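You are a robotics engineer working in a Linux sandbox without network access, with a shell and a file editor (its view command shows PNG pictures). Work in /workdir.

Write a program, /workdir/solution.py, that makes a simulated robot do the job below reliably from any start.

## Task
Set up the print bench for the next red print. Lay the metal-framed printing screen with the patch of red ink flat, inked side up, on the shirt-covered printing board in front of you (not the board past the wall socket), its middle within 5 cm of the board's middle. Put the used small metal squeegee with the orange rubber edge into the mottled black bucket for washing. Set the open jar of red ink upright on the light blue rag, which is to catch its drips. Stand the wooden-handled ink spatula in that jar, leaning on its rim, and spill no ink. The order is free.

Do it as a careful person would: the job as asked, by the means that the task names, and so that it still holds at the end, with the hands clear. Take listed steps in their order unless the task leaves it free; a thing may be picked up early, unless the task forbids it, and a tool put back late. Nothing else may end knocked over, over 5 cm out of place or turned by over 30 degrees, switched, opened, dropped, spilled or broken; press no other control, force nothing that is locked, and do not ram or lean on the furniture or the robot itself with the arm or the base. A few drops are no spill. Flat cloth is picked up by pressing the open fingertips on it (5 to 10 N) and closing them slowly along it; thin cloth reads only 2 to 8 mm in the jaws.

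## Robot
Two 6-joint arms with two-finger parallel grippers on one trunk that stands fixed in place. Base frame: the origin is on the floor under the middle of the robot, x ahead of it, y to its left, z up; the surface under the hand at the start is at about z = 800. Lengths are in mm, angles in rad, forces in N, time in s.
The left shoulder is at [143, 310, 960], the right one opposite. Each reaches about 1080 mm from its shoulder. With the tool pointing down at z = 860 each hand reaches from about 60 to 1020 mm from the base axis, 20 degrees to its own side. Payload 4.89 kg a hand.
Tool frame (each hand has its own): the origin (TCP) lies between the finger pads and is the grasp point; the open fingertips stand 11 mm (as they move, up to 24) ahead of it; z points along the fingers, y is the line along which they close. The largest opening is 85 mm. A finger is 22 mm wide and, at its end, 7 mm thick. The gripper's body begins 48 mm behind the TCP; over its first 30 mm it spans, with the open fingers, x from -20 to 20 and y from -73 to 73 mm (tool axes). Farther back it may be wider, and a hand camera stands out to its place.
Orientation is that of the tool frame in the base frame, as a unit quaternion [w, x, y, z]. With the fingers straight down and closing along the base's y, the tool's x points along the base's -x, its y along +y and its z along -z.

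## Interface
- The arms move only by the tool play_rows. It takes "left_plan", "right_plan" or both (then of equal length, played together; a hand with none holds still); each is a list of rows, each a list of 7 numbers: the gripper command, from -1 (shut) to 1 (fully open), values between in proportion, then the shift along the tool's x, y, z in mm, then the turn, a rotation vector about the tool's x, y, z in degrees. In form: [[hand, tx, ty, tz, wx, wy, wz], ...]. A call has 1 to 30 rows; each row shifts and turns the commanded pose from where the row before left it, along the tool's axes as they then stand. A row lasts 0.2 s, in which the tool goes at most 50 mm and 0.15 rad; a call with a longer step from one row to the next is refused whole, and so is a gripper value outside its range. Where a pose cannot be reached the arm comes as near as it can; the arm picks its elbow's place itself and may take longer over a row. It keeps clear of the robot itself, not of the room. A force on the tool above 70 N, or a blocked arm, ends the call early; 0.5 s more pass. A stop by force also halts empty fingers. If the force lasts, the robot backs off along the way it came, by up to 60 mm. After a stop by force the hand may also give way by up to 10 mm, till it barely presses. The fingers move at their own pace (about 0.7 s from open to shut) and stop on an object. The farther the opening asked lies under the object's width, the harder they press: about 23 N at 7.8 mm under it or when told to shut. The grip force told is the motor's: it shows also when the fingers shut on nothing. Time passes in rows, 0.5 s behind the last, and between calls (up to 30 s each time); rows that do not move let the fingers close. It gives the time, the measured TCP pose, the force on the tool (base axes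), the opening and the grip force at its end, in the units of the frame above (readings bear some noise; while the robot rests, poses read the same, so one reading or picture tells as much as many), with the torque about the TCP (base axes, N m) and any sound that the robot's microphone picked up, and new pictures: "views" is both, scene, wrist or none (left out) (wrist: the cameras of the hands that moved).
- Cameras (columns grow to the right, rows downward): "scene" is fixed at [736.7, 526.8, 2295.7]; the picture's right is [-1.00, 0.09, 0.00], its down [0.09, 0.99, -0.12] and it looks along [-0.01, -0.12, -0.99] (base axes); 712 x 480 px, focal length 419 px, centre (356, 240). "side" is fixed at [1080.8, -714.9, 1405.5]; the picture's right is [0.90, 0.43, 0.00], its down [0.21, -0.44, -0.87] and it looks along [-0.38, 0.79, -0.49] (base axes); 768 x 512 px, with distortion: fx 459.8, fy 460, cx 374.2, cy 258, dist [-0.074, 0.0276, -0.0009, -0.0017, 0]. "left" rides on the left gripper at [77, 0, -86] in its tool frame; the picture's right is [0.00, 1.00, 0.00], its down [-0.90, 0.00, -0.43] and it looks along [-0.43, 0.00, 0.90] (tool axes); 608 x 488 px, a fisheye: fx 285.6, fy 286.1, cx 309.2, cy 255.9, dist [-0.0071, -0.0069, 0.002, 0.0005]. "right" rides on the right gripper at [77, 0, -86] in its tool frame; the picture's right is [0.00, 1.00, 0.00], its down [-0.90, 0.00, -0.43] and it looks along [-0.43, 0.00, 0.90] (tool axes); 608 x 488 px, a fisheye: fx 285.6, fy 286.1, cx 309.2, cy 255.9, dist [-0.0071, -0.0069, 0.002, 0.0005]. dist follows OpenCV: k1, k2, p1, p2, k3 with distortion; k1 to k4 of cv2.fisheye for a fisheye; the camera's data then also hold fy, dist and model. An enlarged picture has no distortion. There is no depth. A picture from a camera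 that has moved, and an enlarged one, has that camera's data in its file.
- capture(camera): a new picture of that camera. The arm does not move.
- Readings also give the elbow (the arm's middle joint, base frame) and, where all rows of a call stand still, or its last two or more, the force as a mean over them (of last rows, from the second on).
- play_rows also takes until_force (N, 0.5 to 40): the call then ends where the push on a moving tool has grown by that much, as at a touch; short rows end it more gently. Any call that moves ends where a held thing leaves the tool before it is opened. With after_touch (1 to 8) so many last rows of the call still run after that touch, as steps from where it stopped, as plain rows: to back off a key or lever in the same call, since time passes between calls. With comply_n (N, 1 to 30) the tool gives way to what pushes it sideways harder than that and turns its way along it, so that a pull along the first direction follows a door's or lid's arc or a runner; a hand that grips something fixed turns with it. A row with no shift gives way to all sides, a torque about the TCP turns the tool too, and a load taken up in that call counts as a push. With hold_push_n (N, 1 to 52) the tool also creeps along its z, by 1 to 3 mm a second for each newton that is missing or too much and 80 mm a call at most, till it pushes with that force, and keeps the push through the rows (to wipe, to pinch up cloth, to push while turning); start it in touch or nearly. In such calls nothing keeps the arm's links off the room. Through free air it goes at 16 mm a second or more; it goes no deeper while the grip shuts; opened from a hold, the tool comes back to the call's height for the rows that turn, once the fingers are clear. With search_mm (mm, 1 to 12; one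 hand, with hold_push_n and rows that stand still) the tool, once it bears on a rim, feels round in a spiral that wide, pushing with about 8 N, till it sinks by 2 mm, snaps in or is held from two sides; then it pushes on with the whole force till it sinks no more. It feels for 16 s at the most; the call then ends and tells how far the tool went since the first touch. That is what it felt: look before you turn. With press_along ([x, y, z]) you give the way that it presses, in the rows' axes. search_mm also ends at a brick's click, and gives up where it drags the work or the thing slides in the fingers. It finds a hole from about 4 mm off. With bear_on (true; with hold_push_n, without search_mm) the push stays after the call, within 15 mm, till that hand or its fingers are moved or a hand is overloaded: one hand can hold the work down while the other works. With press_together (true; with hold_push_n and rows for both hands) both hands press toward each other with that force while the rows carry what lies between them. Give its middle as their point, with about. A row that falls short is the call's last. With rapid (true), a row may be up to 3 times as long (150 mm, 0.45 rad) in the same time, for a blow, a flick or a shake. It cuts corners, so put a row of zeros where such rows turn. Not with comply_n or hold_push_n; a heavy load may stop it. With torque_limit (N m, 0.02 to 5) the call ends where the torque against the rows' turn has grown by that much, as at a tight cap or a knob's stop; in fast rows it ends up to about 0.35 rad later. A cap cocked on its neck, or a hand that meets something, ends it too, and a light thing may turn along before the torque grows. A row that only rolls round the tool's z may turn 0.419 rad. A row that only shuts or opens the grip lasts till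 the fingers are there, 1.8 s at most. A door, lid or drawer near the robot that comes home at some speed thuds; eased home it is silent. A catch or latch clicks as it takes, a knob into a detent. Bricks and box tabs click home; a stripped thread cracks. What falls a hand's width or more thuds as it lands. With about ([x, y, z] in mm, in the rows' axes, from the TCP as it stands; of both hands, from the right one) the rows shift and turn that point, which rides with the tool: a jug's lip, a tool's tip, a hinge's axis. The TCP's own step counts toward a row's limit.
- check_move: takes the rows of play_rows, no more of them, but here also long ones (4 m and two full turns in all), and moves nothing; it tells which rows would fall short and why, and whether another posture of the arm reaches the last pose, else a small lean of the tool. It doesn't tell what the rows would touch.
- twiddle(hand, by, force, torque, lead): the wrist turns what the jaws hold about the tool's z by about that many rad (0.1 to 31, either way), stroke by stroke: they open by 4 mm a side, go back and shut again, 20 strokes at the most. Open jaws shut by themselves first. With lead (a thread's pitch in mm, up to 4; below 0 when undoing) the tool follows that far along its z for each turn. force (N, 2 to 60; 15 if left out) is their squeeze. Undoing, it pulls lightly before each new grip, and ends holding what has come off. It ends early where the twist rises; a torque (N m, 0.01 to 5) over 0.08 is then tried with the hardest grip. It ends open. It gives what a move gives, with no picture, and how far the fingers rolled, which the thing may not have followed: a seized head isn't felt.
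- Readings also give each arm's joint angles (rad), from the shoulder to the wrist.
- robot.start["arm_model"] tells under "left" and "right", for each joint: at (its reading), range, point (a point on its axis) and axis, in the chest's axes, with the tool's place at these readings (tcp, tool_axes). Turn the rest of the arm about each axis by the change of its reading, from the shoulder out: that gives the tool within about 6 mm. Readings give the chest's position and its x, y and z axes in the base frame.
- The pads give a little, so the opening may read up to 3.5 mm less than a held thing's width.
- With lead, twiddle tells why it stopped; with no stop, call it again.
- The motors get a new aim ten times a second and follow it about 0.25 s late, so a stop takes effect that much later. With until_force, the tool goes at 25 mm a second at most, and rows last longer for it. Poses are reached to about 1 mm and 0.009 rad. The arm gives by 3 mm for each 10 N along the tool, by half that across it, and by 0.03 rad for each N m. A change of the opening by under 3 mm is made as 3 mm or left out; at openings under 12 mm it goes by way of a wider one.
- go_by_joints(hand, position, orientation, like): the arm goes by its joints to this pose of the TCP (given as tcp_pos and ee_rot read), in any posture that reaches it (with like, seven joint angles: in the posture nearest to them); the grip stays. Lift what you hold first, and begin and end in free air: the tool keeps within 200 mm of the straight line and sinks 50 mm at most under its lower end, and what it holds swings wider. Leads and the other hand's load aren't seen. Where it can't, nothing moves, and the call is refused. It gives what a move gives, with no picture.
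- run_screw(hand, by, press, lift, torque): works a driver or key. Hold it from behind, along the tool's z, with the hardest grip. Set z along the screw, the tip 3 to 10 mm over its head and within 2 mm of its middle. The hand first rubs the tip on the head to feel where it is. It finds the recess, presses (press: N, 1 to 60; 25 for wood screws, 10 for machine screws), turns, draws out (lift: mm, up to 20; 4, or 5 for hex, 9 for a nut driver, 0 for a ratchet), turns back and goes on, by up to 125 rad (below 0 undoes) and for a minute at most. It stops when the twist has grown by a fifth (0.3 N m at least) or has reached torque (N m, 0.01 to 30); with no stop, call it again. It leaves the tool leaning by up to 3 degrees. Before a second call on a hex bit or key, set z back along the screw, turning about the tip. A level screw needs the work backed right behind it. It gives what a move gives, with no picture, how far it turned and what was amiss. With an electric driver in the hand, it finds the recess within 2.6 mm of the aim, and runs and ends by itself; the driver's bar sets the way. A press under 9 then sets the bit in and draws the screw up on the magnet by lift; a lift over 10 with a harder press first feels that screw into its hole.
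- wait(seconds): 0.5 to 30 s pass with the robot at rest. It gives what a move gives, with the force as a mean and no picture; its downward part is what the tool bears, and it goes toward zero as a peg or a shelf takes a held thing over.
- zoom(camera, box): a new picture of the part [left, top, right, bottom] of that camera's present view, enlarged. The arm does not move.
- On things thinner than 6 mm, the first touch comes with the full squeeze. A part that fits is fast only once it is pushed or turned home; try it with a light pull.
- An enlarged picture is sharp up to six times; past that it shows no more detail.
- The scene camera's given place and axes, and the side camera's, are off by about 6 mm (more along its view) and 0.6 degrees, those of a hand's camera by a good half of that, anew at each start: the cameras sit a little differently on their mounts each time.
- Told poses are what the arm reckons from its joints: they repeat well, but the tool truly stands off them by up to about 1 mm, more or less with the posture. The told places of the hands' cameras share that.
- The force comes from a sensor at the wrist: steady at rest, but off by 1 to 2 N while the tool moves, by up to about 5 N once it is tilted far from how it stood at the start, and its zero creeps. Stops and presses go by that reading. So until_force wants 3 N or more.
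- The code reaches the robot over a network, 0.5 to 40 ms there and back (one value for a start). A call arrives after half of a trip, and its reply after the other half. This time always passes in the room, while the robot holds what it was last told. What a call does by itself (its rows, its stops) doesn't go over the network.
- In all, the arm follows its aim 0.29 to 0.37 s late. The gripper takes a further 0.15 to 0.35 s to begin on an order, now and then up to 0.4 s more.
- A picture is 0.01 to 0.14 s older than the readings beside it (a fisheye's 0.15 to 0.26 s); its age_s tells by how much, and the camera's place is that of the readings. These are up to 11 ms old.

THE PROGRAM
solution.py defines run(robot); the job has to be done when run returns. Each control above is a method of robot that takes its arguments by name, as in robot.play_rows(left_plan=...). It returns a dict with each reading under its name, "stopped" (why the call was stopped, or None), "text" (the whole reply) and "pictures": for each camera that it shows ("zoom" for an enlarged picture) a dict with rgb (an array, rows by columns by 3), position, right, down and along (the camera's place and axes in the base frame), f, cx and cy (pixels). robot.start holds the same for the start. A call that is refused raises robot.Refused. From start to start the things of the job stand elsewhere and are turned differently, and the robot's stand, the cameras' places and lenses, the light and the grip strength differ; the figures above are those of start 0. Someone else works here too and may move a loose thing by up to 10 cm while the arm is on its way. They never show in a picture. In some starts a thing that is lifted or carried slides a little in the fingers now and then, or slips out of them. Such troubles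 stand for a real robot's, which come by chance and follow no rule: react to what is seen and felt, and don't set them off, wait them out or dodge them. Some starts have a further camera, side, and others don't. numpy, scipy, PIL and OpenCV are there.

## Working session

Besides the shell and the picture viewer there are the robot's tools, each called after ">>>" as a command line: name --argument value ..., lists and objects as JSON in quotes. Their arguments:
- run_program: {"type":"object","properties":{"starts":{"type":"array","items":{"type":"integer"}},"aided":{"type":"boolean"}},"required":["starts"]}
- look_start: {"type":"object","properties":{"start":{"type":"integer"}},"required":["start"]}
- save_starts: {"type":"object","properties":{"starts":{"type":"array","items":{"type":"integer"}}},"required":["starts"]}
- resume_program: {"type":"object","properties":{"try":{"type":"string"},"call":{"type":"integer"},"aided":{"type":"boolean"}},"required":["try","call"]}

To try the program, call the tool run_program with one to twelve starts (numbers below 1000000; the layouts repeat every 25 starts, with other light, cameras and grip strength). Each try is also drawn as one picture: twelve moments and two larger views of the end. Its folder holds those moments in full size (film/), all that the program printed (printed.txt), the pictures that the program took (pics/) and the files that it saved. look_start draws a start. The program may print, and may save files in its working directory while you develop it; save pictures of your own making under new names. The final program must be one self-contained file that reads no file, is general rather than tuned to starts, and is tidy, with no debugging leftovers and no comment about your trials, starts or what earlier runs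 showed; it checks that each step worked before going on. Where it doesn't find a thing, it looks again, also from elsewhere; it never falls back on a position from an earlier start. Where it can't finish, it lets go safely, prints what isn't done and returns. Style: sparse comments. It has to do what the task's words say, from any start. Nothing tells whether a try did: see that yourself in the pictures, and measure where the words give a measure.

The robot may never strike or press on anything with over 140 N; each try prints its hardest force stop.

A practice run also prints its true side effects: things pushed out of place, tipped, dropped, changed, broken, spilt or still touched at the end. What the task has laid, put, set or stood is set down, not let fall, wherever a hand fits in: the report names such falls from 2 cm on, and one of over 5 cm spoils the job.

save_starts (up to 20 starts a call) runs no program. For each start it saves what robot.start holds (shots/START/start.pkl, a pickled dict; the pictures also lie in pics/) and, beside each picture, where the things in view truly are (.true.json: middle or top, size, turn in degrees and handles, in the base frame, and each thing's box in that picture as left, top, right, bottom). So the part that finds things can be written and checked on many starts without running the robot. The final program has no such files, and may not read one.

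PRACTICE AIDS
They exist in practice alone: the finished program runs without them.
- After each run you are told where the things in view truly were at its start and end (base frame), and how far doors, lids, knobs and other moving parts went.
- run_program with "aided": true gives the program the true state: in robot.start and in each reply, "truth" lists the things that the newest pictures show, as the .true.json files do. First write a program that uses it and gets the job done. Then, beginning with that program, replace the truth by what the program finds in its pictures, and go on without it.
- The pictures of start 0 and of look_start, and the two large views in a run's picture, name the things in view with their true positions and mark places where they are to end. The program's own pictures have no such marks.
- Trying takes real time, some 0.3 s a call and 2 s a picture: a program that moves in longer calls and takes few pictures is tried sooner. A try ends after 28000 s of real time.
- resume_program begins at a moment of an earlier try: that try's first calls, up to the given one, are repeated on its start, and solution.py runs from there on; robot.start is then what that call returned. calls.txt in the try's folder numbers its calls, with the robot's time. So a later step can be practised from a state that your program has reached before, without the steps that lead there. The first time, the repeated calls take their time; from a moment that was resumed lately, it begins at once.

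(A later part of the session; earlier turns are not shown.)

View /workdir/runs/014_start32/film.png

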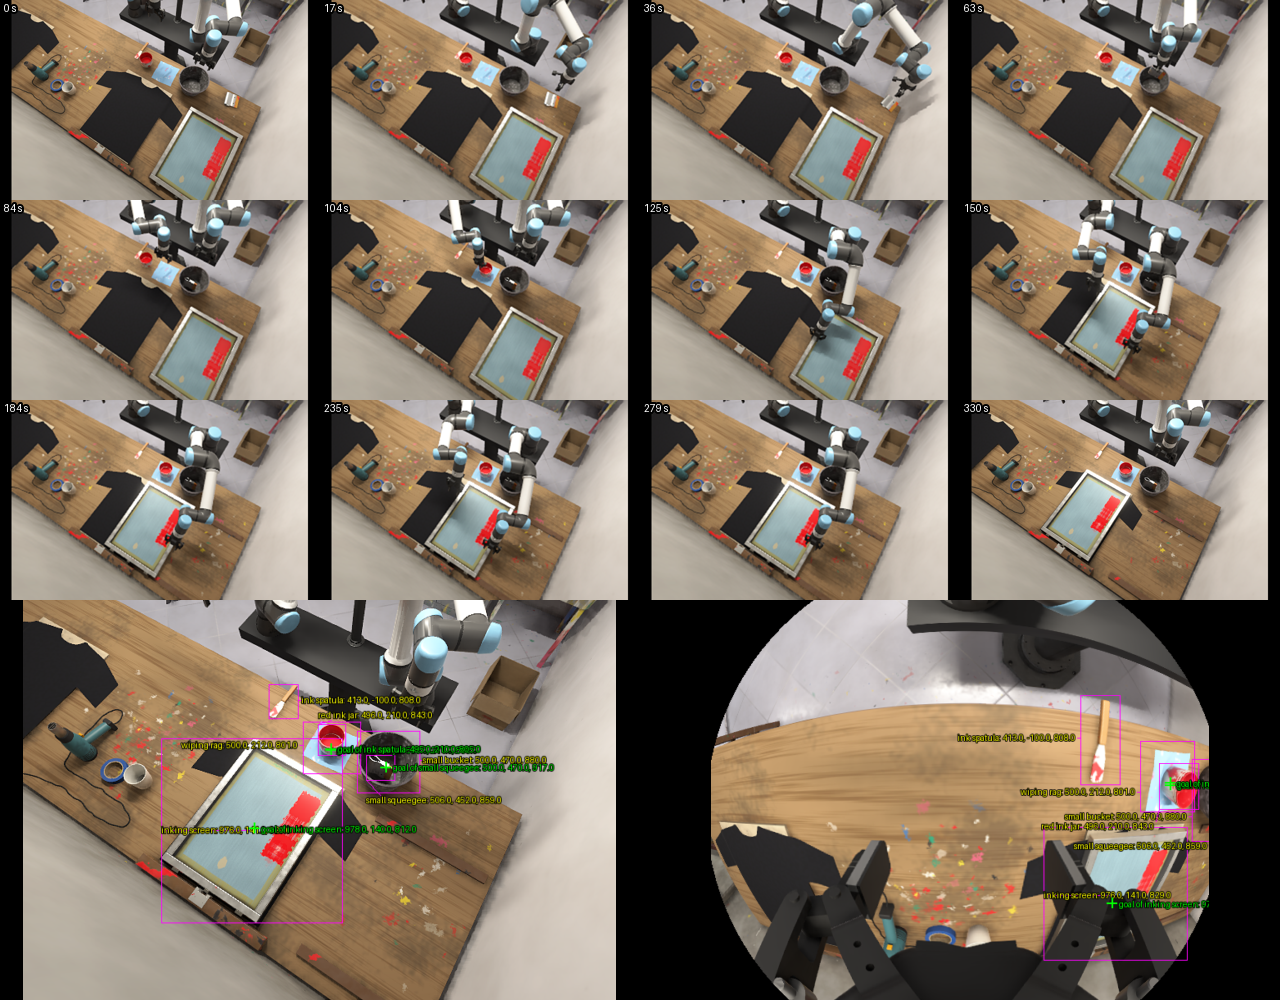

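```bash
cd /workdir && cat src/see.py
```

```text
"""Sets up the print bench: squeegee into the bucket, jar onto the rag, screen onto the board, spatula into the jar."""
from collections import namedtuple

import cv2
import numpy as np
from scipy.spatial.transform import Rotation

BENCH = 800.0
UP = np.array([0.0, 0.0, 1.0])


def heading(degrees):
    return np.array([np.cos(np.radians(degrees)), np.sin(np.radians(degrees)), 0.0])


def turn(axis, degrees):
    return Rotation.from_rotvec(np.radians(degrees) * np.asarray(axis, float)).as_matrix()


def wrap(degrees, period=360.0):
    return (degrees + period / 2) % period - period / 2


class Spot(namedtuple("Spot", "x y yaw score", defaults=(0.0, 0.0))):
    """Where a thing lies on the bench, and how well its template fits there."""

    def at(self, along=0.0, across=0.0, z=0.0):
        return np.array([self.x, self.y, z]) + along * heading(self.yaw) + across * heading(self.yaw + 90)

    def gap(self, other):
        return float(np.hypot(self.x - other.x, self.y - other.y))


# ---------------------------------------------------------------- seeing

COLOURS = ("wood", "grey", "dark", "blue", "red", "orange", "mesh", "blade", "pale", "mottled")


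def ramp(value, zero, one):
    return np.clip((value - zero) / (one - zero), 0, 1)


def colour_maps(rgb):
    """How much each pixel has each colour, with the bench's wood as the white balance."""
    logs = np.log(cv2.GaussianBlur(rgb.astype(np.float32), (0, 0), 0.8) + 6)
    u, v, light = logs[..., 0] - logs[..., 1], logs[..., 1] - logs[..., 2], logs.mean(2)
    woody = (u > 0.1) & (u < 0.45) & (v > 0.17) & (v < 0.6) & (light > 3.6)
    if woody.sum() < 500:
        woody[:] = True
    u, v, light = (channel - np.median(channel[woody]) for channel in (u, v, light))
    plain = ramp(abs(u + 0.2), 0.2, 0.08) * ramp(abs(v + 0.3), 0.22, 0.1)
    dark = ramp(light, -0.4, -0.8) * ramp(u, 0.3, 0.0) * ramp(v, -0.05, -0.2)
    blue = ramp(u, -0.2, -0.36) * ramp(v, -0.1, -0.25) * ramp(light, -0.6, -0.3)
    red = ramp(u, 0.2, 0.7)
    grey = plain * ramp(light, -0.9, -0.5)
    speckle = abs(light - cv2.medianBlur(light, 5)) + abs(light - cv2.GaussianBlur(light, (0, 0), 3))
    return {
        "wood": ramp(abs(u), 0.2, 0.07) * ramp(abs(v), 0.22, 0.07),
        "grey": grey,
        "dark": dark,
        "blue": blue,
        "red": red,
        "orange": np.maximum(ramp(v, 0.08, 0.32), red),
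        "mesh": np.maximum(blue, red),
        "blade": np.maximum(ramp(v, -0.1, -0.24) * ramp(light, -0.9, -0.5) * (1 - blue), red),
        "pale": ramp(light - cv2.GaussianBlur(light, (0, 0), 8), -0.05, 0.15) * ramp(abs(u + 0.05), 0.35, 0.2),
        "mottled": plain * ramp(cv2.GaussianBlur(light, (0, 0), 2), 0.35, 0.1)
        * ramp(cv2.medianBlur(speckle, 5), 0.01, 0.04),
    }


class View:
    """A picture as evidence for (+1) and against (-1) each colour; 0 where nothing can be seen."""

    def __init__(self, picture):
        self.camera = picture
        self.origin = np.array(picture["position"], np.float32)
        self.axes = np.array([picture[key] for key in ("right", "down", "along")], np.float32).T
        self.height, self.width = picture["rgb"].shape[:2]
        maps = colour_maps(picture["rgb"])
        visible = np.ones((self.height, self.width), np.uint8)
        if picture.get("model") == "fisheye":
            rows, columns = np.indices(visible.shape)
            fingers = (maps["dark"] > 0.5) & (rows > picture["cy"] + 0.12 * picture["f"])
            visible[cv2.dilate(fingers.astype(np.uint8), np.ones((9, 9), np.uint8)) > 0] = 0
            visible[np.hypot(rows - picture["cy"], columns - picture["cx"]) > 1.02 * picture["f"]] = 0
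        self.evidence = np.vstack([(2 * maps[name] - 1) * visible for name in COLOURS]).astype(np.float32)

    def project(self, points):
        camera = self.camera
        x, y, z = np.moveaxis((points.astype(np.float32) - self.origin) @ self.axes, -1, 0)
        radius = np.hypot(x, y) + 1e-6
        k = camera.get("dist") if camera.get("dist") is not None else [0.0] * 4
        if camera.get("model") == "fisheye":
            angle = np.arctan2(radius, z)
            bent = angle * (1 + angle ** 2 * (k[0] + angle ** 2 * (k[1] + angle ** 2 * (k[2] + angle ** 2 * k[3]))))
        else:
            slope = np.minimum(radius / np.maximum(z, 1e-3), 3)
            bent = slope * (1 + slope ** 2 * (k[0] + slope ** 2 * k[1]))
        return (camera["cx"] + camera["f"] * bent * x / radius,
                camera["cy"] + camera.get("fy", camera["f"]) * bent * y / radius)

    def sample(self, points, colours):
        """Evidence at points (rows by columns by 3) for colours given by their index."""
        column, row = self.project(points)
        inside = (row >= 0) & (row <= self.height - 1) & (column >= 0) & (column <= self.width - 1)
        row = np.clip(row, 0, self.height - 1) + self.height * colours
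        column = np.clip(column, 0, self.width - 1)
        return inside * cv2.remap(self.evidence, column.astype(np.float32), row.astype(np.float32), cv2.INTER_LINEAR)


def box(x0, x1, y0, y1):
    return [(x0, y0), (x1, y0), (x1, y1), (x0, y1)]


def circle(radius):
    return [radius * heading(angle)[:2] for angle in range(0, 360, 15)]


def mirrored(half):
    return half + [(x, -y) for x, y in reversed(half)]


def band(outline, z, insets, spacing, closed=True):
    """Points along a counter-clockwise outline, set in (or, below zero, out) by each of insets."""
    corners = np.array(outline, float)
    points = []
    for a, b in zip(corners if closed else corners[:-1], np.roll(corners, -1, 0)):
        length = np.linalg.norm(b - a)
        inward = np.array([a[1] - b[1], b[0] - a[0]]) / length
        count = max(1, round(length / spacing))
        points += [(*(a + (b - a) * (i + 0.5) / count + inset * inward), z) for i in range(count) for inset in insets]
    return points


class Template:
    """Points of a thing with the colour that each should (weight above zero) or should not have."""

    def __init__(self, parts, radius, step, yaws, enough):
        self.points = np.array([point for points, _, _ in parts for point in points])
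        self.colours = np.array([COLOURS.index(colour) for points, colour, _ in parts for _ in points])
        self.weights = np.array([weight / len(points) for points, _, weight in parts for _ in points])
        self.weights /= abs(self.weights).sum()
        self.radius, self.step, self.yaws, self.enough = radius, step, list(yaws), enough

    def scores(self, view, centres, yaw):
        shifts = np.column_stack([centres, np.zeros(len(centres))])
        return view.sample(shifts[:, None] + self.points @ turn(UP, yaw).T, self.colours) @ self.weights

    def polish(self, view, spot):
        around = np.array([(i, j) for i in range(-2, 3) for j in range(-2, 3)])
        for step in self.step * np.array([0.5, 0.5, 0.25, 0.25, 0.1, 0.1, 0.04]):
            centres = spot[:2] + step * around
            swings = np.degrees(step / self.radius) * np.array([0, -1, 1, -2, 2] if len(self.yaws) > 1 else [0])
            for yaw in spot.yaw + swings:
                scores = self.scores(view, centres, yaw)
                if scores.max() > spot.score:
                    spot = Spot(*centres[scores.argmax()], wrap(yaw), float(scores.max()))
        return spot

    def best(self, view, area):
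        x0, x1, y0, y1 = area
        centres = np.mgrid[x0:x1 + 1:self.step, y0:y1 + 1:self.step].reshape(2, -1).T
        rough = []
        for yaw in self.yaws:
            scores = self.scores(view, centres, yaw)
            rough.append(Spot(*centres[scores.argmax()], yaw, float(scores.max())))
        rough.sort(key=lambda spot: -spot.score)
        return max((self.polish(view, spot) for spot in rough[:3]), key=lambda spot: spot.score)

    def find(self, view, area):
        spot = self.best(view, area)
        return spot if spot.score >= self.enough else None


def around(spot, reach):
    return spot.x - reach, spot.x + reach, spot.y - reach, spot.y + reach


SHIRT_OUTLINE = mirrored([(-277, -10), (-287, -55), (-325, -88), (-292, -240), (-222, -388), (-70, -388),
                          (-100, -242), (318, -242)])
BLADE_OUTLINE = mirrored([(5, -9), (35, -18), (95, -19), (103, -11)])
MESH_OUTLINE = box(-248, 247, -181, 165)

SHIRT = Template([(band(SHIRT_OUTLINE, 808, (4, 12, 30), 70), "dark", 1),
                  (band(SHIRT_OUTLINE, 808, (-4, -12, -30), 70), "dark", -1)],
                 radius=350, step=25, yaws=(-6, 0, 6), enough=0.45)
SCREEN = Template([(band(MESH_OUTLINE, 815, (3, 9, 30), 60), "mesh", 2),
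                   (band(MESH_OUTLINE, 815, (-3, -9, -30), 60), "mesh", -2),
                   (band(box(-226, 88, 84, 180), 815, (15,), 40), "red", 1),
                   (band(box(-316, 304, -225, 225), 842, (4, 26), 60), "grey", 1)],
                  radius=280, step=25, yaws=range(-30, 31, 6), enough=0.4)
CORNER = Template([(band([(300, 0), (0, 0), (0, -300)], BENCH, (2, 6, 14), 25, closed=False), "wood", 1),
                   (band([(300, 0), (0, 0), (0, -300)], BENCH, (-2, -6, -14), 25, closed=False), "wood", -1)],
                  radius=300, step=10, yaws=(0,), enough=0.3)
SQUEEGEE = Template([(band(box(-54, 54, -54, 29), 818, (2, 7, 22), 22), "grey", 2),
                     (band(box(-54, 54, 29, 55), 811, (3, 9), 22), "orange", 2),
                     (band(box(-54, 54, -54, 55), 814, (-2, -7), 22), "grey", -1),
                     (band(box(-54, 54, -54, 55), 811, (-3, -8), 22), "orange", -1)],
                    radius=60, step=10, yaws=range(0, 360, 15), enough=0.55)
BUCKET = Template([(band(circle(115), 961, (25, 50, 80), 30), "mottled", 2),
                   (band(circle(115), 961, (3, 9), 30), "wood", -1),
                   (band(circle(115), 961, (-3, -9), 30), "wood", 1),
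                   (band(circle(115), 961, (-18,), 30), "mottled", -1)],
                  radius=115, step=12, yaws=(0,), enough=0.3)
JAR = Template([(band(circle(55), 885, (2, 6, 14), 15), "red", 1),
                (band(circle(55), 885, (-2, -6, -14), 15), "red", -1)],
               radius=55, step=10, yaws=(0,), enough=0.45)
RAG = Template([(band(box(-95, 95, -95, 95), 803, (4, 12, 24), 32), "blue", 1),
                (band(box(-95, 95, -95, 95), 803, (-4, -12, -24), 32), "blue", -1)],
               radius=110, step=14, yaws=range(-45, 45, 15), enough=0.35)
SPATULA = Template([(band(BLADE_OUTLINE, 805, (2, 7), 14), "blade", 2),
                    (band(BLADE_OUTLINE, 805, (-2, -7), 14), "blade", -2),
                    (band(box(-103, 3, -11, 11), 815, (3, 8), 14), "pale", 1),
                    (band(box(-103, 3, -11, 11), 812, (-4,), 14), "pale", -1)],
                   radius=70, step=8, yaws=range(0, 360, 10), enough=0.5)


def leaning(points):
    """Points of a lying spatula, as it stands when it leans in a jar whose middle is the origin."""
    return (np.array(points) - (103, 0, 803)) @ turn((0, 1, 0), 43).T + (35, 0, 805)


LEANING_SPATULA = Template([(leaning(band(box(-103, 3, -11, 11), 815, (3, 8), 10)), "pale", 1),
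                            (leaning(band(box(-103, -35, -11, 11), 812, (-5,), 10)), "pale", -1),
                            (leaning(band(box(-25, 3, -11, 11), 815, (4,), 8)), "red", -1),
                            (leaning(band(box(-103, 3, -11, 11), 815, (5,), 10)), "blue", -1)],
                           radius=70, step=8, yaws=range(0, 360, 10), enough=0.5)
```

```bash
cd /workdir && cat src/move.py
```

```text
# ---------------------------------------------------------------- moving

MOUNT = {"left": np.array([60.0, 420.0, 960.0]), "right": np.array([60.0, -420.0, 960.0])}
PARK = {"left": (480, 470, 1220), "right": (430, -430, 1220)}
FLIP = np.diag([-1.0, 1.0, -1.0])
FINGERTIP = 24.0
CRUISE = 1030.0
LONGEST_REACH = 802.0
SHORTEST_REACH = 200.0


class Trouble(Exception):
    pass


def pose(point, yaw=0.0, pitch=0.0, roll=0.0):
    """A tool pose. With all angles zero the fingers point down and close along the base's y."""
    return np.array([*point, yaw, pitch, roll], float)


def axes(tool):
    return Rotation.from_euler("ZYX", [tool[3], tool[4], -tool[5]], degrees=True).as_matrix() @ FLIP


def pose_of(point, matrix, near_yaw):
    yaw, pitch, roll = Rotation.from_matrix(matrix @ FLIP).as_euler("ZYX", degrees=True)
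    return pose(point, near_yaw + wrap(yaw - near_yaw), pitch, -roll)


def shifted(tool, shift):
    return tool + pose(shift)


def backed(tool, distance):
    return shifted(tool, -distance * axes(tool)[:, 2])


def between(a, b, count):
    return [a + (b - a) * (i + 1) / count for i in range(count)]


def row_count(a, b, step):
    return int(max(1, np.ceil(np.linalg.norm((b - a)[:3]) / step), np.ceil(abs(b - a)[3:].sum() / 7.5)))


def links(hand, tool):
    """The arm as capsules (end, end, radius), and the distance from its shoulder to its wrist."""
    side = 1 if hand == "left" else -1
    mount, frame, tcp = MOUNT[hand], axes(tool), tool[:3]
    wrist = tcp - 242 * frame[:, 2]
    x, y, _ = wrist - mount
    azimuth = np.degrees(np.arctan2(y, x) + side * np.arcsin(min(1, 133.5 / np.hypot(x, y))))
    ahead, inward = heading(azimuth), heading(azimuth - 90 * side)
    spur = np.cross(frame[:, 2], heading(azimuth + 90))
    spur /= np.linalg.norm(spur)
    end = wrist - 100 * spur - 133.5 * inward
    reach = np.linalg.norm(end - mount)
    lift = np.arctan2((end - mount)[2], (end - mount) @ ahead)
    lift += np.arccos(np.clip((425 ** 2 + reach ** 2 - 392 ** 2) / (2 * 425 * reach), -1, 1))
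    elbow = mount + 425 * (np.cos(lift) * ahead + np.sin(lift) * UP)
    return [(mount + 138 * inward, elbow + 138 * inward, 52), (elbow + 27 * inward, elbow + 147 * inward, 57),
            (elbow + 7 * inward, end + 7 * inward, 40), (end - 13 * inward, end + 127 * inward, 42),
            (wrist - 110 * spur, wrist + 10 * spur, 42), (wrist - 20 * frame[:, 2], tcp - 95 * frame[:, 2], 42),
            (tcp + frame @ (0, -50, -68), tcp + frame @ (0, 50, -68), 23),
            (tcp + frame @ (77, -12, -95), tcp + frame @ (77, 12, -95), 24)], reach


def reach_of(hand, tool):
    return links(hand, tool)[1]


class Arms:
    def __init__(self, robot):
        self.robot = robot
        self.state = robot.start
        self.yaw = {hand: 0.0 for hand in MOUNT}
        self.opening = {hand: 85.0 for hand in MOUNT}

    def pose(self, hand):
        w, x, y, z = self.state[hand + "_ee_rot"]
        return pose_of(self.state[hand + "_tcp_pos"], Rotation.from_quat([x, y, z, w]).as_matrix(), self.yaw[hand])

    def width(self, hand):
        return self.state[hand + "_width"]

    def holds(self, hand, least, most):
        return least <= self.width(hand) <= most and self.state[hand + "_grasp_force"] > 5

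    def rows(self, hand, poses):
        rows = []
        for a, b in zip(poses, poses[1:]):
            swing = Rotation.from_matrix(axes(a).T @ axes(b)).as_rotvec(degrees=True)
            row = (self.opening[hand] / 42.5 - 1, *(axes(a).T @ (b - a)[:3]), *swing)
            rows.append([float(value) for value in row])
        return rows

    def play(self, paths, step=45, rest=0, views="none", **options):
        """Takes each hand through its waypoints, all in step. False if the move was stopped."""
        poses = {hand: [self.pose(hand)] for hand in paths}
        for goals in zip(*paths.values()):
            count = max(row_count(poses[hand][-1], goal, step) for hand, goal in zip(paths, goals))
            for hand, goal in zip(paths, goals):
                poses[hand] += between(poses[hand][-1], goal, count)
        for hand in paths:
            poses[hand] += poses[hand][-1:] * rest
        total = min(len(track) for track in poses.values()) - 1
        calls = -(-total // 30)
        for call in range(calls):
            first, last = total * call // calls, total * (call + 1) // calls
            plans = {hand + "_plan": self.rows(hand, poses[hand][first:last + 1]) for hand in paths}
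            self.state = self.robot.play_rows(**plans, views=views if last == total else "none", **options)
            for hand in paths:
                self.yaw[hand] = poses[hand][last][3]
            if self.state["stopped"]:
                return False
        return True

    def move(self, hand, *waypoints, **options):
        return self.play({hand: waypoints}, **options)

    def go(self, hand, *waypoints, **options):
        """A move through free air, which has to arrive."""
        self.move(hand, *waypoints, **options)
        if np.linalg.norm((self.pose(hand) - waypoints[-1])[:3]) > 8:
            raise Trouble(f"the {hand} hand did not get to {waypoints[-1][:3].round()}: {self.state['stopped']}")

    def travel(self, hand, goal, **options):
        """Goes up, across above everything on the bench, and down."""
        here = self.pose(hand)
        path = [shifted(tool, UP * max(0, CRUISE - tool[2])) for tool in (here, goal)]
        if np.linalg.norm((goal - here)[:2]) < 45:
            path = []
        self.go(hand, *path, goal, **options)

    def park(self, hand):
        if np.linalg.norm(self.pose(hand) - pose(PARK[hand])) > 5:
            self.opening[hand] = 85.0
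            self.travel(hand, pose(PARK[hand]))

    def grip(self, opening, *hands):
        for hand in hands:
            self.opening[hand] = opening
        self.play({hand: [] for hand in hands}, rest=4)

    def lower(self, depth, *hands, force=4):
        """Feels downward. True if something was met."""
        return not self.play({hand: [shifted(self.pose(hand), -depth * UP)] for hand in hands},
                             step=2, until_force=force)

    def can_go(self, hand, path):
        poses = [self.pose(hand)]
        for goal in path:
            poses += between(poses[-1], goal, 3)
        return "every row" in self.robot.check_move(**{hand + "_plan": self.rows(hand, poses)})["text"]

    def look(self, hand, viewpoint):
        self.travel(hand, viewpoint, rest=2)
        return self.picture(hand)

    def picture(self, camera):
        return View(self.robot.capture(camera=camera)["pictures"][camera])
```

```bash
cd /workdir && cat src/jobs.py
```

```text
# ---------------------------------------------------------------- the job

BUCKET_RADIUS, BUCKET_RIM, BUCKET_FLOOR = 116.0, 961.0, 807.0
SHOULDER_SWEEP = 224.0
JAR_RADIUS, JAR_RIM, JAR_FLOOR, JAR_TAPER = 54.0, 885.0, 804.0, 5.5
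PLATE_TOP = 818.0
BAR_ACROSS, BAR_HEIGHT, BAR_PITCH, SCREEN_MASS_CENTRE = 210.0, 842.5, -30.0, -6.0

# For each thing: its name, the hand that looks at it, and that hand's pose relative to it.
THINGS = {
    SHIRT: ("the printing board", "left", pose((-250, 40, 1120), pitch=-15)),
    SCREEN: ("the screen", "left", pose((-150, -50, 1130), pitch=-10)),
    BUCKET: ("the bucket", "left", pose((70, 0, 1190))),
    SQUEEGEE: ("the squeegee", "left", pose((0, -35, 1030), yaw=90)),
    JAR: ("the jar", "right", pose((40, 0, 1050))),
    RAG: ("the rag", "right", pose((40, 0, 1050))),
    SPATULA: ("the spatula", "right", pose((70, 0, 1030))),
}


class Bench:
    def __init__(self, robot):
        self.arms = Arms(robot)
        self.known = {}
        self.scene = self.view = self.board = self.corner = None

    # ---- finding things

    def survey(self):
        self.overview()
        shirt = self.locate(SHIRT)
        self.board = Spot(shirt.x, shirt.y)
        self.corner = Spot(shirt.x - 625, shirt.y + 908)

    def overview(self):
        for hand in MOUNT:
            self.arms.park(hand)
        self.scene = self.arms.picture("scene")

    def areas(self, thing):
        """Where to look for a thing: first where it belongs, then on the whole bench within reach."""
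        if thing is SHIRT:
            return [(700, 1200, -450, 500)]
        if thing is SCREEN:
            return [(self.board.x - 150, self.board.x + 100, self.board.y - 150, self.corner.y - 150)]
        low, high = {"left": (self.board.y + 50, self.corner.y), "right": (self.board.y - 550, self.board.y + 300)}[
            THINGS[thing][1]]
        return [(self.corner.x, self.board.x - 320, low, high), (self.corner.x, self.board.x + 50, low - 150, high)]

    def viewpoint(self, thing, spot):
        _, hand, offset = THINGS[thing]
        tool = shifted(offset, spot.at())
        if self.corner:
            tool[1] = min(tool[1], self.corner.y - 110)
        outward = (tool[:3] - MOUNT[hand]) * (1, 1, 0)
        outward /= np.linalg.norm(outward)
        while reach_of(hand, tool) > LONGEST_REACH - 10:
            tool = shifted(tool, -10 * outward)
        while reach_of(hand, tool) < SHORTEST_REACH + 100:
            tool = shifted(tool, 10 * outward)
        return tool

    def guesses(self, thing):
        hand = THINGS[thing][1]
        if thing in self.known:
            yield self.known[thing]
            self.overview()
        for area in self.areas(thing):
            yield thing.best(self.scene, area)
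        for area in self.areas(thing):
            for y in np.linspace(area[2] + 150, area[3] - 200, 3):
                tool = self.viewpoint(BUCKET if hand == "left" else RAG, Spot((area[0] + area[1]) / 2 - 50, y))
                spot = thing.best(self.arms.look(hand, tool), area)
                if spot.score > 0.7 * thing.enough:
                    yield spot

    def see(self, thing, guess):
        """Looks from above a guessed place, and follows the thing till it is seen from close by."""
        for _ in range(3):
            self.view = self.arms.look(THINGS[thing][1], self.viewpoint(thing, guess))
            spot = thing.best(self.view, around(guess, 150))
            if spot.gap(guess) < 50 and spot.score >= thing.enough:
                self.known[thing] = spot
                print('SEE', THINGS[thing][0], np.round(spot, 2))
                return spot
            print('MISS', THINGS[thing][0], np.round(guess, 2), np.round(spot, 2))
            if spot.gap(guess) < 20 or spot.score < 0.6 * thing.enough:
                break
            guess = spot
        return None

    def locate(self, thing):
        for guess in self.guesses(thing):
            spot = self.see(thing, guess)
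            if spot:
                return spot
        raise Trouble(THINGS[thing][0] + " was not found")

    def clearance(self, hand, path):
        """The least room that the arm has from the bucket and the side wall along a path."""
        room = np.inf
        bucket = self.known.get(BUCKET)
        for tool in [path[0]] + [tool for a, b in zip(path, path[1:]) for tool in between(a, b, 5)]:
            for a, b, radius in links(hand, tool)[0]:
                points = np.linspace(a, b, 16)
                room = min(room, self.corner.y - points[:, 1].max() - radius)
                if bucket:
                    beside = np.hypot(*(points[:, :2] - bucket[:2]).T) - BUCKET_RADIUS
                    gaps = np.hypot(np.maximum(beside, 0), np.maximum(points[:, 2] - BUCKET_RIM, 0))
                    room = min(room, gaps.min() - radius)
        return room

    def roomiest(self, hand, paths):
        """The first of the paths that leaves the arm enough room, or else the one that leaves most."""
        path = max(paths, key=lambda path: min(self.clearance(hand, path), 18))
        if self.clearance(hand, path) < 0:
            raise Trouble(f"there is no room for the {hand} hand")
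        return path

    def drag(self, path):
        """Presses the shut fingertips on a thing where the path begins and takes it along."""
        arms = self.arms
        arms.opening["left"] = 0.0
        arms.travel("left", shifted(path[0], 30 * UP))
        arms.go("left", shifted(path[0], 9 * UP), step=15)
        if arms.lower(18, "left"):
            sunk = (arms.pose("left") - path[0])[2] * UP
            if abs(sunk[2]) < 7:
                arms.move("left", rest=3, hold_push_n=11)
                arms.move("left", *[shifted(tool, sunk) for tool in path[1:]], step=10, rest=1, hold_push_n=11)
        arms.go("left", shifted(arms.pose("left"), 40 * UP), step=20)

    # ---- squeegee

    def free_shoulder(self):
        """A bucket that the left shoulder would brush on its way to the squeegee is eased a little off."""
        bucket = self.locate(BUCKET)
        outward = (bucket.at() - MOUNT["left"]) * (1, 1, 0)
        short = SHOULDER_SWEEP + BUCKET_RADIUS + 10 - np.linalg.norm(outward)
        if short > 0:
            start = pose(bucket.at(z=BUCKET_FLOOR + FINGERTIP) + (30, 0, 0))
            self.drag([start, shifted(start, min(short + 5, 42) * outward / np.linalg.norm(outward))])
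            self.locate(BUCKET)

    def find_squeegee(self):
        self.arms.opening["left"] = 85.0
        squeegee = self.locate(SQUEEGEE)
        self.corner = CORNER.find(self.view, around(self.corner, 30)) or self.corner
        print('corner', np.round(self.corner, 2))
        return squeegee

    def slide_squeegee(self, squeegee, stops, swing):
        """Drags the squeegee's middle through the stops while turning it by swing degrees."""
        route = np.array([squeegee.at(), *stops])
        lengths = np.cumsum([0, *np.linalg.norm(np.diff(route, axis=0), axis=1)])
        shares = lengths / lengths[-1]
        tips = [point + 4 * heading(squeegee.yaw + 90 + swing * share) + PLATE_TOP * UP
                for point, share in zip(route, shares)]
        yaws = (90, 125, 55, 160, 20)
        upright = [[backed(pose(tip, yaw + 1.15 * swing * (share - 0.5)), FINGERTIP) for tip, share in zip(tips, shares)]
                   for yaw in yaws]
        leaning = [[backed(pose_of(tip, turn(heading(way), 15) @ axes(pose(tip, yaw)), yaw), FINGERTIP + 2)
                    for tip in (tips[0], tips[0] + route[1] - route[0])]
                   for way in range(0, 360, 45) for yaw in yaws]
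        self.drag(self.roomiest("left", upright + leaning))

    def bring_to_edge(self):
        """The squeegee is too wide for the jaws, so one end is brought over the bench's edge."""
        for _ in range(9):
            squeegee = self.find_squeegee()
            lane = self.corner.y - 92
            swing = wrap(-squeegee.yaw, 180)
            inland = squeegee.x - self.corner.x
            middle = np.array([self.corner.x + 100, lane - 15, 0])
            if abs(swing) < 12 and abs(squeegee.y - lane) < 15 and 16 < inland < 27:
                return squeegee
            if abs(swing) < 20:
                self.slide_squeegee(squeegee, [np.array([self.corner.x + 21, lane, 0])], swing)
            elif squeegee.y > lane:
                self.slide_squeegee(squeegee, [middle + (80, 0, 0)], 0)
            elif np.linalg.norm(middle - squeegee.at()) < 1.6 * abs(swing):
                self.slide_squeegee(squeegee, [middle + (85, 0, 0), middle], swing)
            else:
                self.slide_squeegee(squeegee, [middle], swing)
        raise Trouble("the squeegee could not be brought to the edge")

    def pick_squeegee(self, squeegee):
        arms = self.arms
        upper_tip = squeegee.at(across=4, z=PLATE_TOP) - 22 * heading(wrap(squeegee.yaw, 180))
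        grasp = backed(pose(upper_tip, 90, roll=60), 22)
        grasp = shifted(grasp, 16 * axes(grasp)[:, 1])
        arms.opening["left"] = 60.0
        arms.go("left", pose((self.corner.x + 10, grasp[1], 930), 90, roll=30), backed(grasp, 45), step=30)
        if arms.move("left", grasp, step=9, until_force=7):
            arms.grip(0, "left")
            if arms.holds("left", 12, 45):
                arms.move("left", shifted(grasp, 65 * UP), step=10)
                if arms.holds("left", 12, 28):
                    return True
        arms.grip(60, "left")
        arms.go("left", backed(arms.pose("left"), 45), pose((self.corner.x + 10, grasp[1], 930), 90, roll=30), step=20)
        return False

    def stand_in_bucket(self):
        arms = self.arms
        lane = arms.pose("left")[1]
        bucket = self.known[BUCKET]
        path = [pose((self.corner.x + 90, lane, 930), 90, roll=35), pose((self.corner.x + 150, lane - 15, 1120), 90)]
        for _ in range(3):
            if not arms.move("left", *path, pose(bucket.at(z=1120), 90), step=30, rest=2):
                return
            seen = BUCKET.best(arms.picture("left"), around(bucket, 150))
            print('bucket', np.round(seen, 2), arms.width('left'))
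            if seen.score < 0.7 * BUCKET.enough:
                raise Trouble("the bucket is no longer there")
            path, moved, bucket = [], seen.gap(bucket), seen
            self.known[BUCKET] = bucket
            if moved < 25:
                break
        if arms.holds("left", 12, 28) and arms.move("left", pose(bucket.at(z=960), 90), step=25):
            arms.lower(85, "left", force=3)
        print('touch', arms.pose('left').round(), arms.width('left'))
        arms.grip(arms.width("left") + 10, "left")
        arms.go("left", shifted(arms.pose("left"), 60 * UP), step=12)

    def squeegee_done(self):
        self.arms.opening["left"] = 85.0
        bucket = self.locate(BUCKET)
        x, y = np.mgrid[-110:111:2, -110:111:2]
        inside = np.stack([bucket.x + x, bucket.y + y, np.full(x.shape, BUCKET_RIM)], -1)[np.hypot(x, y) < 105][None]
        rubber = self.view.sample(inside, COLOURS.index("orange")) > 0
        print('rubber', rubber.sum())
        return rubber.sum() >= 12

    def squeegee_step(self):
        self.arms.park("right")
        self.free_shoulder()
        if self.pick_squeegee(self.bring_to_edge()):
            self.stand_in_bucket()

    # ---- jar

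    def jar_grasp(self, spot):
        return pose(spot.at(z=JAR_RIM - 5) - (0, JAR_RADIUS - 0.5, 0), roll=-JAR_TAPER)

    def still_there(self, thing, hand, spot):
        """A last look before the fingers go down."""
        seen = thing.best(self.arms.picture(hand), around(spot, 120))
        print('last', np.round(seen, 2))
        if seen.score > 0.5 * thing.enough:
            self.known[thing] = seen
        return seen.gap(spot) < 9

    def jar_done(self):
        self.arms.opening["right"] = 85.0
        rag = self.locate(RAG)
        jar = JAR.find(self.view, around(rag, 60))
        if jar:
            self.known[JAR] = jar
        print('jar on rag', jar and np.round(jar, 2))
        return bool(jar) and jar.gap(rag) < 30

    def jar_step(self):
        arms = self.arms
        arms.park("left")
        rag = self.known.get(RAG) or self.locate(RAG)
        jar = self.locate(JAR)
        grasp = self.jar_grasp(jar)
        arms.opening["right"] = 32.0
        arms.travel("right", backed(grasp, 60), rest=2)
        if not self.still_there(JAR, "right", jar):
            return
        arms.go("right", backed(grasp, 40), step=15)
        if arms.move("right", grasp, step=8, until_force=5):
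            arms.grip(0, "right")
            if arms.holds("right", 1.2, 12):
                lift = 30 if jar.gap(rag) > 250 else 20
                if arms.move("right", shifted(grasp, lift * UP), step=6):
                    arms.move("right", shifted(self.jar_grasp(rag), lift * UP), step=18, rest=1)
                if arms.holds("right", 1.2, 12):
                    arms.lower(lift + 8, "right")
                    self.known[JAR] = rag
                print('jar down', arms.pose('right').round(), arms.width('right'), arms.state['stopped'])
            arms.grip(24, "right")
        arms.go("right", backed(arms.pose("right"), 60), step=15)

    # ---- screen

    def screen_goal(self):
        # A little short of the middle, so that the frame's pins clear the hinge block.
        return Spot(self.board.x - 14, self.board.y)

    def bar_grasp(self, screen, along, side, lift=0.0):
        return pose(screen.at(along, side * BAR_ACROSS, BAR_HEIGHT + lift), screen.yaw, BAR_PITCH)

    def take_bars(self, grasps):
        arms = self.arms
        for hand, grasp in grasps.items():
            arms.opening[hand] = 62.0
            arms.travel(hand, shifted(grasp, 38 * UP))
        if arms.play({hand: [grasp] for hand, grasp in grasps.items()}, step=8, until_force=7):
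            arms.grip(0, *grasps)
        return all(arms.holds(hand, 25, 35) for hand in grasps)

    def leave_bars(self, *hands):
        arms = self.arms
        holding = [hand for hand in hands if arms.holds(hand, 25, 40)]
        if holding and min(arms.pose(hand)[2] for hand in holding) > BAR_HEIGHT + 2:
            arms.lower(36, *holding, force=6)
        print('bars', [(arms.pose(hand)[:3].round(), arms.width(hand)) for hand in hands])
        arms.play({hand: [shifted(arms.pose(hand), 0 * UP)] for hand in hands})
        arms.grip(58, *hands)
        arms.play({hand: [shifted(arms.pose(hand), 60 * UP)] for hand in hands}, step=20)

    def slide_screen(self, screen):
        """One hand raises the near side and draws the screen along its battens, into the other's reach."""
        arms = self.arms
        goal = Spot(self.screen_goal().x, self.board.y + 225)
        along = SCREEN_MASS_CENTRE - 15

        def raised(spot):
            tool = self.bar_grasp(spot, along, -1, 22)
            return pose_of(tool[:3], turn(heading(spot.yaw), -2.9) @ axes(tool), spot.yaw)

        if self.take_bars({"left": self.bar_grasp(screen, along, -1)}):
            if arms.move("left", raised(screen), step=7) and arms.move("left", raised(goal), step=25):
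                arms.move("left", self.bar_grasp(goal, along, -1, 10), step=6)
            bar = arms.pose("left")
            self.known[SCREEN] = Spot(bar[0] - along, bar[1] + BAR_ACROSS)
        self.leave_bars("left")

    def carry_screen(self, screen):
        """Both hands carry the screen, on a line through its centre of mass."""
        arms, goal = self.arms, self.screen_goal()

        def grasps(spot, skew, lift=0.0):
            return {"left": self.bar_grasp(spot, SCREEN_MASS_CENTRE + skew, 1, lift),
                    "right": self.bar_grasp(spot, SCREEN_MASS_CENTRE - skew, -1, lift)}

        def stretch(skew):
            return max(reach_of(hand, tool) for spot in (screen, goal) for hand, tool in grasps(spot, skew).items())

        skew = min(range(0, 150, 5), key=lambda skew: max(stretch(skew), LONGEST_REACH - 20))
        print('skew', skew, stretch(skew))
        if self.take_bars(grasps(screen, skew)):
            if arms.play({hand: [tool] for hand, tool in grasps(screen, skew, 23).items()}, step=7):
                arms.play({hand: [tool] for hand, tool in grasps(goal, skew, 23).items()}, step=22, rest=1)
            self.known[SCREEN] = Spot(*(arms.pose("left") + arms.pose("right"))[:2] / 2)
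        self.leave_bars("left", "right")

    def screen_done(self):
        self.arms.park("right")
        self.arms.opening["left"] = 85.0
        screen = self.locate(SCREEN)
        return screen.gap(self.screen_goal()) < 20 and abs(screen.yaw) < 8

    def screen_step(self):
        screen = self.known[SCREEN]
        if screen.y > self.board.y + 245:
            self.slide_screen(screen)
        else:
            self.carry_screen(screen)

    # ---- spatula

    def spatula_done(self):
        self.arms.park("left")
        self.arms.opening["right"] = 85.0
        jar = self.locate(JAR)
        leaning = LEANING_SPATULA.best(self.view, around(jar, 0))
        print('leaning', np.round(leaning, 2))
        return leaning.score >= LEANING_SPATULA.enough and leaning.gap(jar) < 25

    def pick_spatula(self):
        """Returns where the blade's tip is in the tool's frame, and the tool's pitch when the spatula lies level."""
        arms = self.arms
        spatula = self.locate(SPATULA)
        yaw = 30 + wrap(spatula.yaw - 30)
        for pitch in (0, 10, 20, 25):
            grasp = backed(pose(spatula.at(-55, z=BENCH + 2.5 + 11 * np.sin(np.radians(pitch))), yaw, pitch), FINGERTIP)
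            if reach_of("right", grasp) > SHORTEST_REACH:
                break
        arms.opening["right"] = 48.0
        arms.travel("right", backed(grasp, 85), rest=2)
        if not self.still_there(SPATULA, "right", spatula):
            return None
        arms.go("right", backed(grasp, 25), step=20)
        if arms.move("right", grasp, step=6, until_force=5):
            arms.grip(0, "right")
            if arms.holds("right", 13, 27):
                return axes(grasp).T @ (spatula.at(103, z=BENCH + 3) - arms.pose("right")[:3]), pitch
            arms.grip(48, "right")
        arms.go("right", backed(arms.pose("right"), 60), step=20)
        return None

    def dip_path(self, jar, tip, pitch):
        """The blade goes in steeply and stops short of the far wall, with the handle just off the rim."""
        for yaw in (-40, -10, -70, 20, -100, 60):
            path = []
            for height in (JAR_RIM + 20, JAR_FLOOR + 12):
                tool = pose(jar.at(z=height) + 26 * heading(yaw), yaw, pitch + 47)
                path.append(shifted(tool, -axes(tool) @ tip))
            handle_end = Spot(*(jar.at() - 115 * heading(yaw))[:2])
            clear = BUCKET not in self.known or handle_end.gap(self.known[BUCKET]) > BUCKET_RADIUS + 30
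            if clear and all(reach_of("right", tool) < LONGEST_REACH - 10 for tool in path):
                return path
        raise Trouble("the jar cannot be reached with the spatula")

    def spatula_step(self):
        arms = self.arms
        held = self.pick_spatula()
        if not held:
            return
        tip, pitch = held
        here = arms.pose("right")
        inland = max(0, self.corner.x + 100 - here[0])
        over = self.viewpoint(JAR, self.known[JAR])
        over[1:5] = over[1], 1010, 0, pitch
        path = [shifted(here, 12 * UP), shifted(here, (inland, 0, 110)), over]
        if not arms.move("right", *path, step=25, rest=2):
            return
        jar = JAR.best(arms.picture("right"), around(self.known[JAR], 130))
        print('jar', np.round(jar, 2), arms.width('right'))
        if jar.score < 0.6 * JAR.enough:
            raise Trouble("the jar is no longer there")
        self.known[JAR] = jar
        above, inside = self.dip_path(jar, tip, pitch)
        if not (arms.move("right", shifted(above, 15 * UP), above, step=25) and arms.move("right", inside, step=12, until_force=4)):
            print('dip stopped', arms.state['stopped'])
        if arms.holds("right", 13, 27):
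            arms.lower(16, "right", force=3)
        print('dipped', (arms.pose('right') - inside).round(), arms.width('right'))
        arms.grip(42, "right")
        arms.go("right", backed(arms.pose("right"), 50), step=12)

    # ---- the whole

    def let_go(self):
        """Sets down what a hand still holds and draws both hands up."""
        arms = self.arms
        for hand in MOUNT:
            if arms.holds(hand, 1.2, 45):
                arms.lower(arms.pose(hand)[2] - BENCH - 20, hand)
                arms.grip(arms.width(hand) + 20, hand)
        for hand in MOUNT:
            if arms.pose(hand)[2] < CRUISE - 5:
                arms.move(hand, backed(arms.pose(hand), 50), step=20)

    def work(self, done, step, tries):
        for _ in range(tries):
            try:
                if done():
                    return True
                step()
            except (Trouble, self.arms.robot.Refused) as trouble:
                print("Trouble:", trouble)
                self.let_go()
        return False


def run(robot):
    bench = Bench(robot)
    jobs = [("the squeegee is not in the bucket", bench.squeegee_done, bench.squeegee_step, 6),
            ("the jar is not on the rag", bench.jar_done, bench.jar_step, 8),
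            ("the screen is not on the board", bench.screen_done, bench.screen_step, 12),
            ("the spatula is not in the jar", bench.spatula_done, bench.spatula_step, 7)]
    bench.survey()
    left = [lack for lack, done, step, tries in jobs if not bench.work(done, step, tries)]
    for hand in MOUNT:
        bench.arms.park(hand)
    print("Not done: " + "; ".join(left) if left else "The bench is set up.")
```

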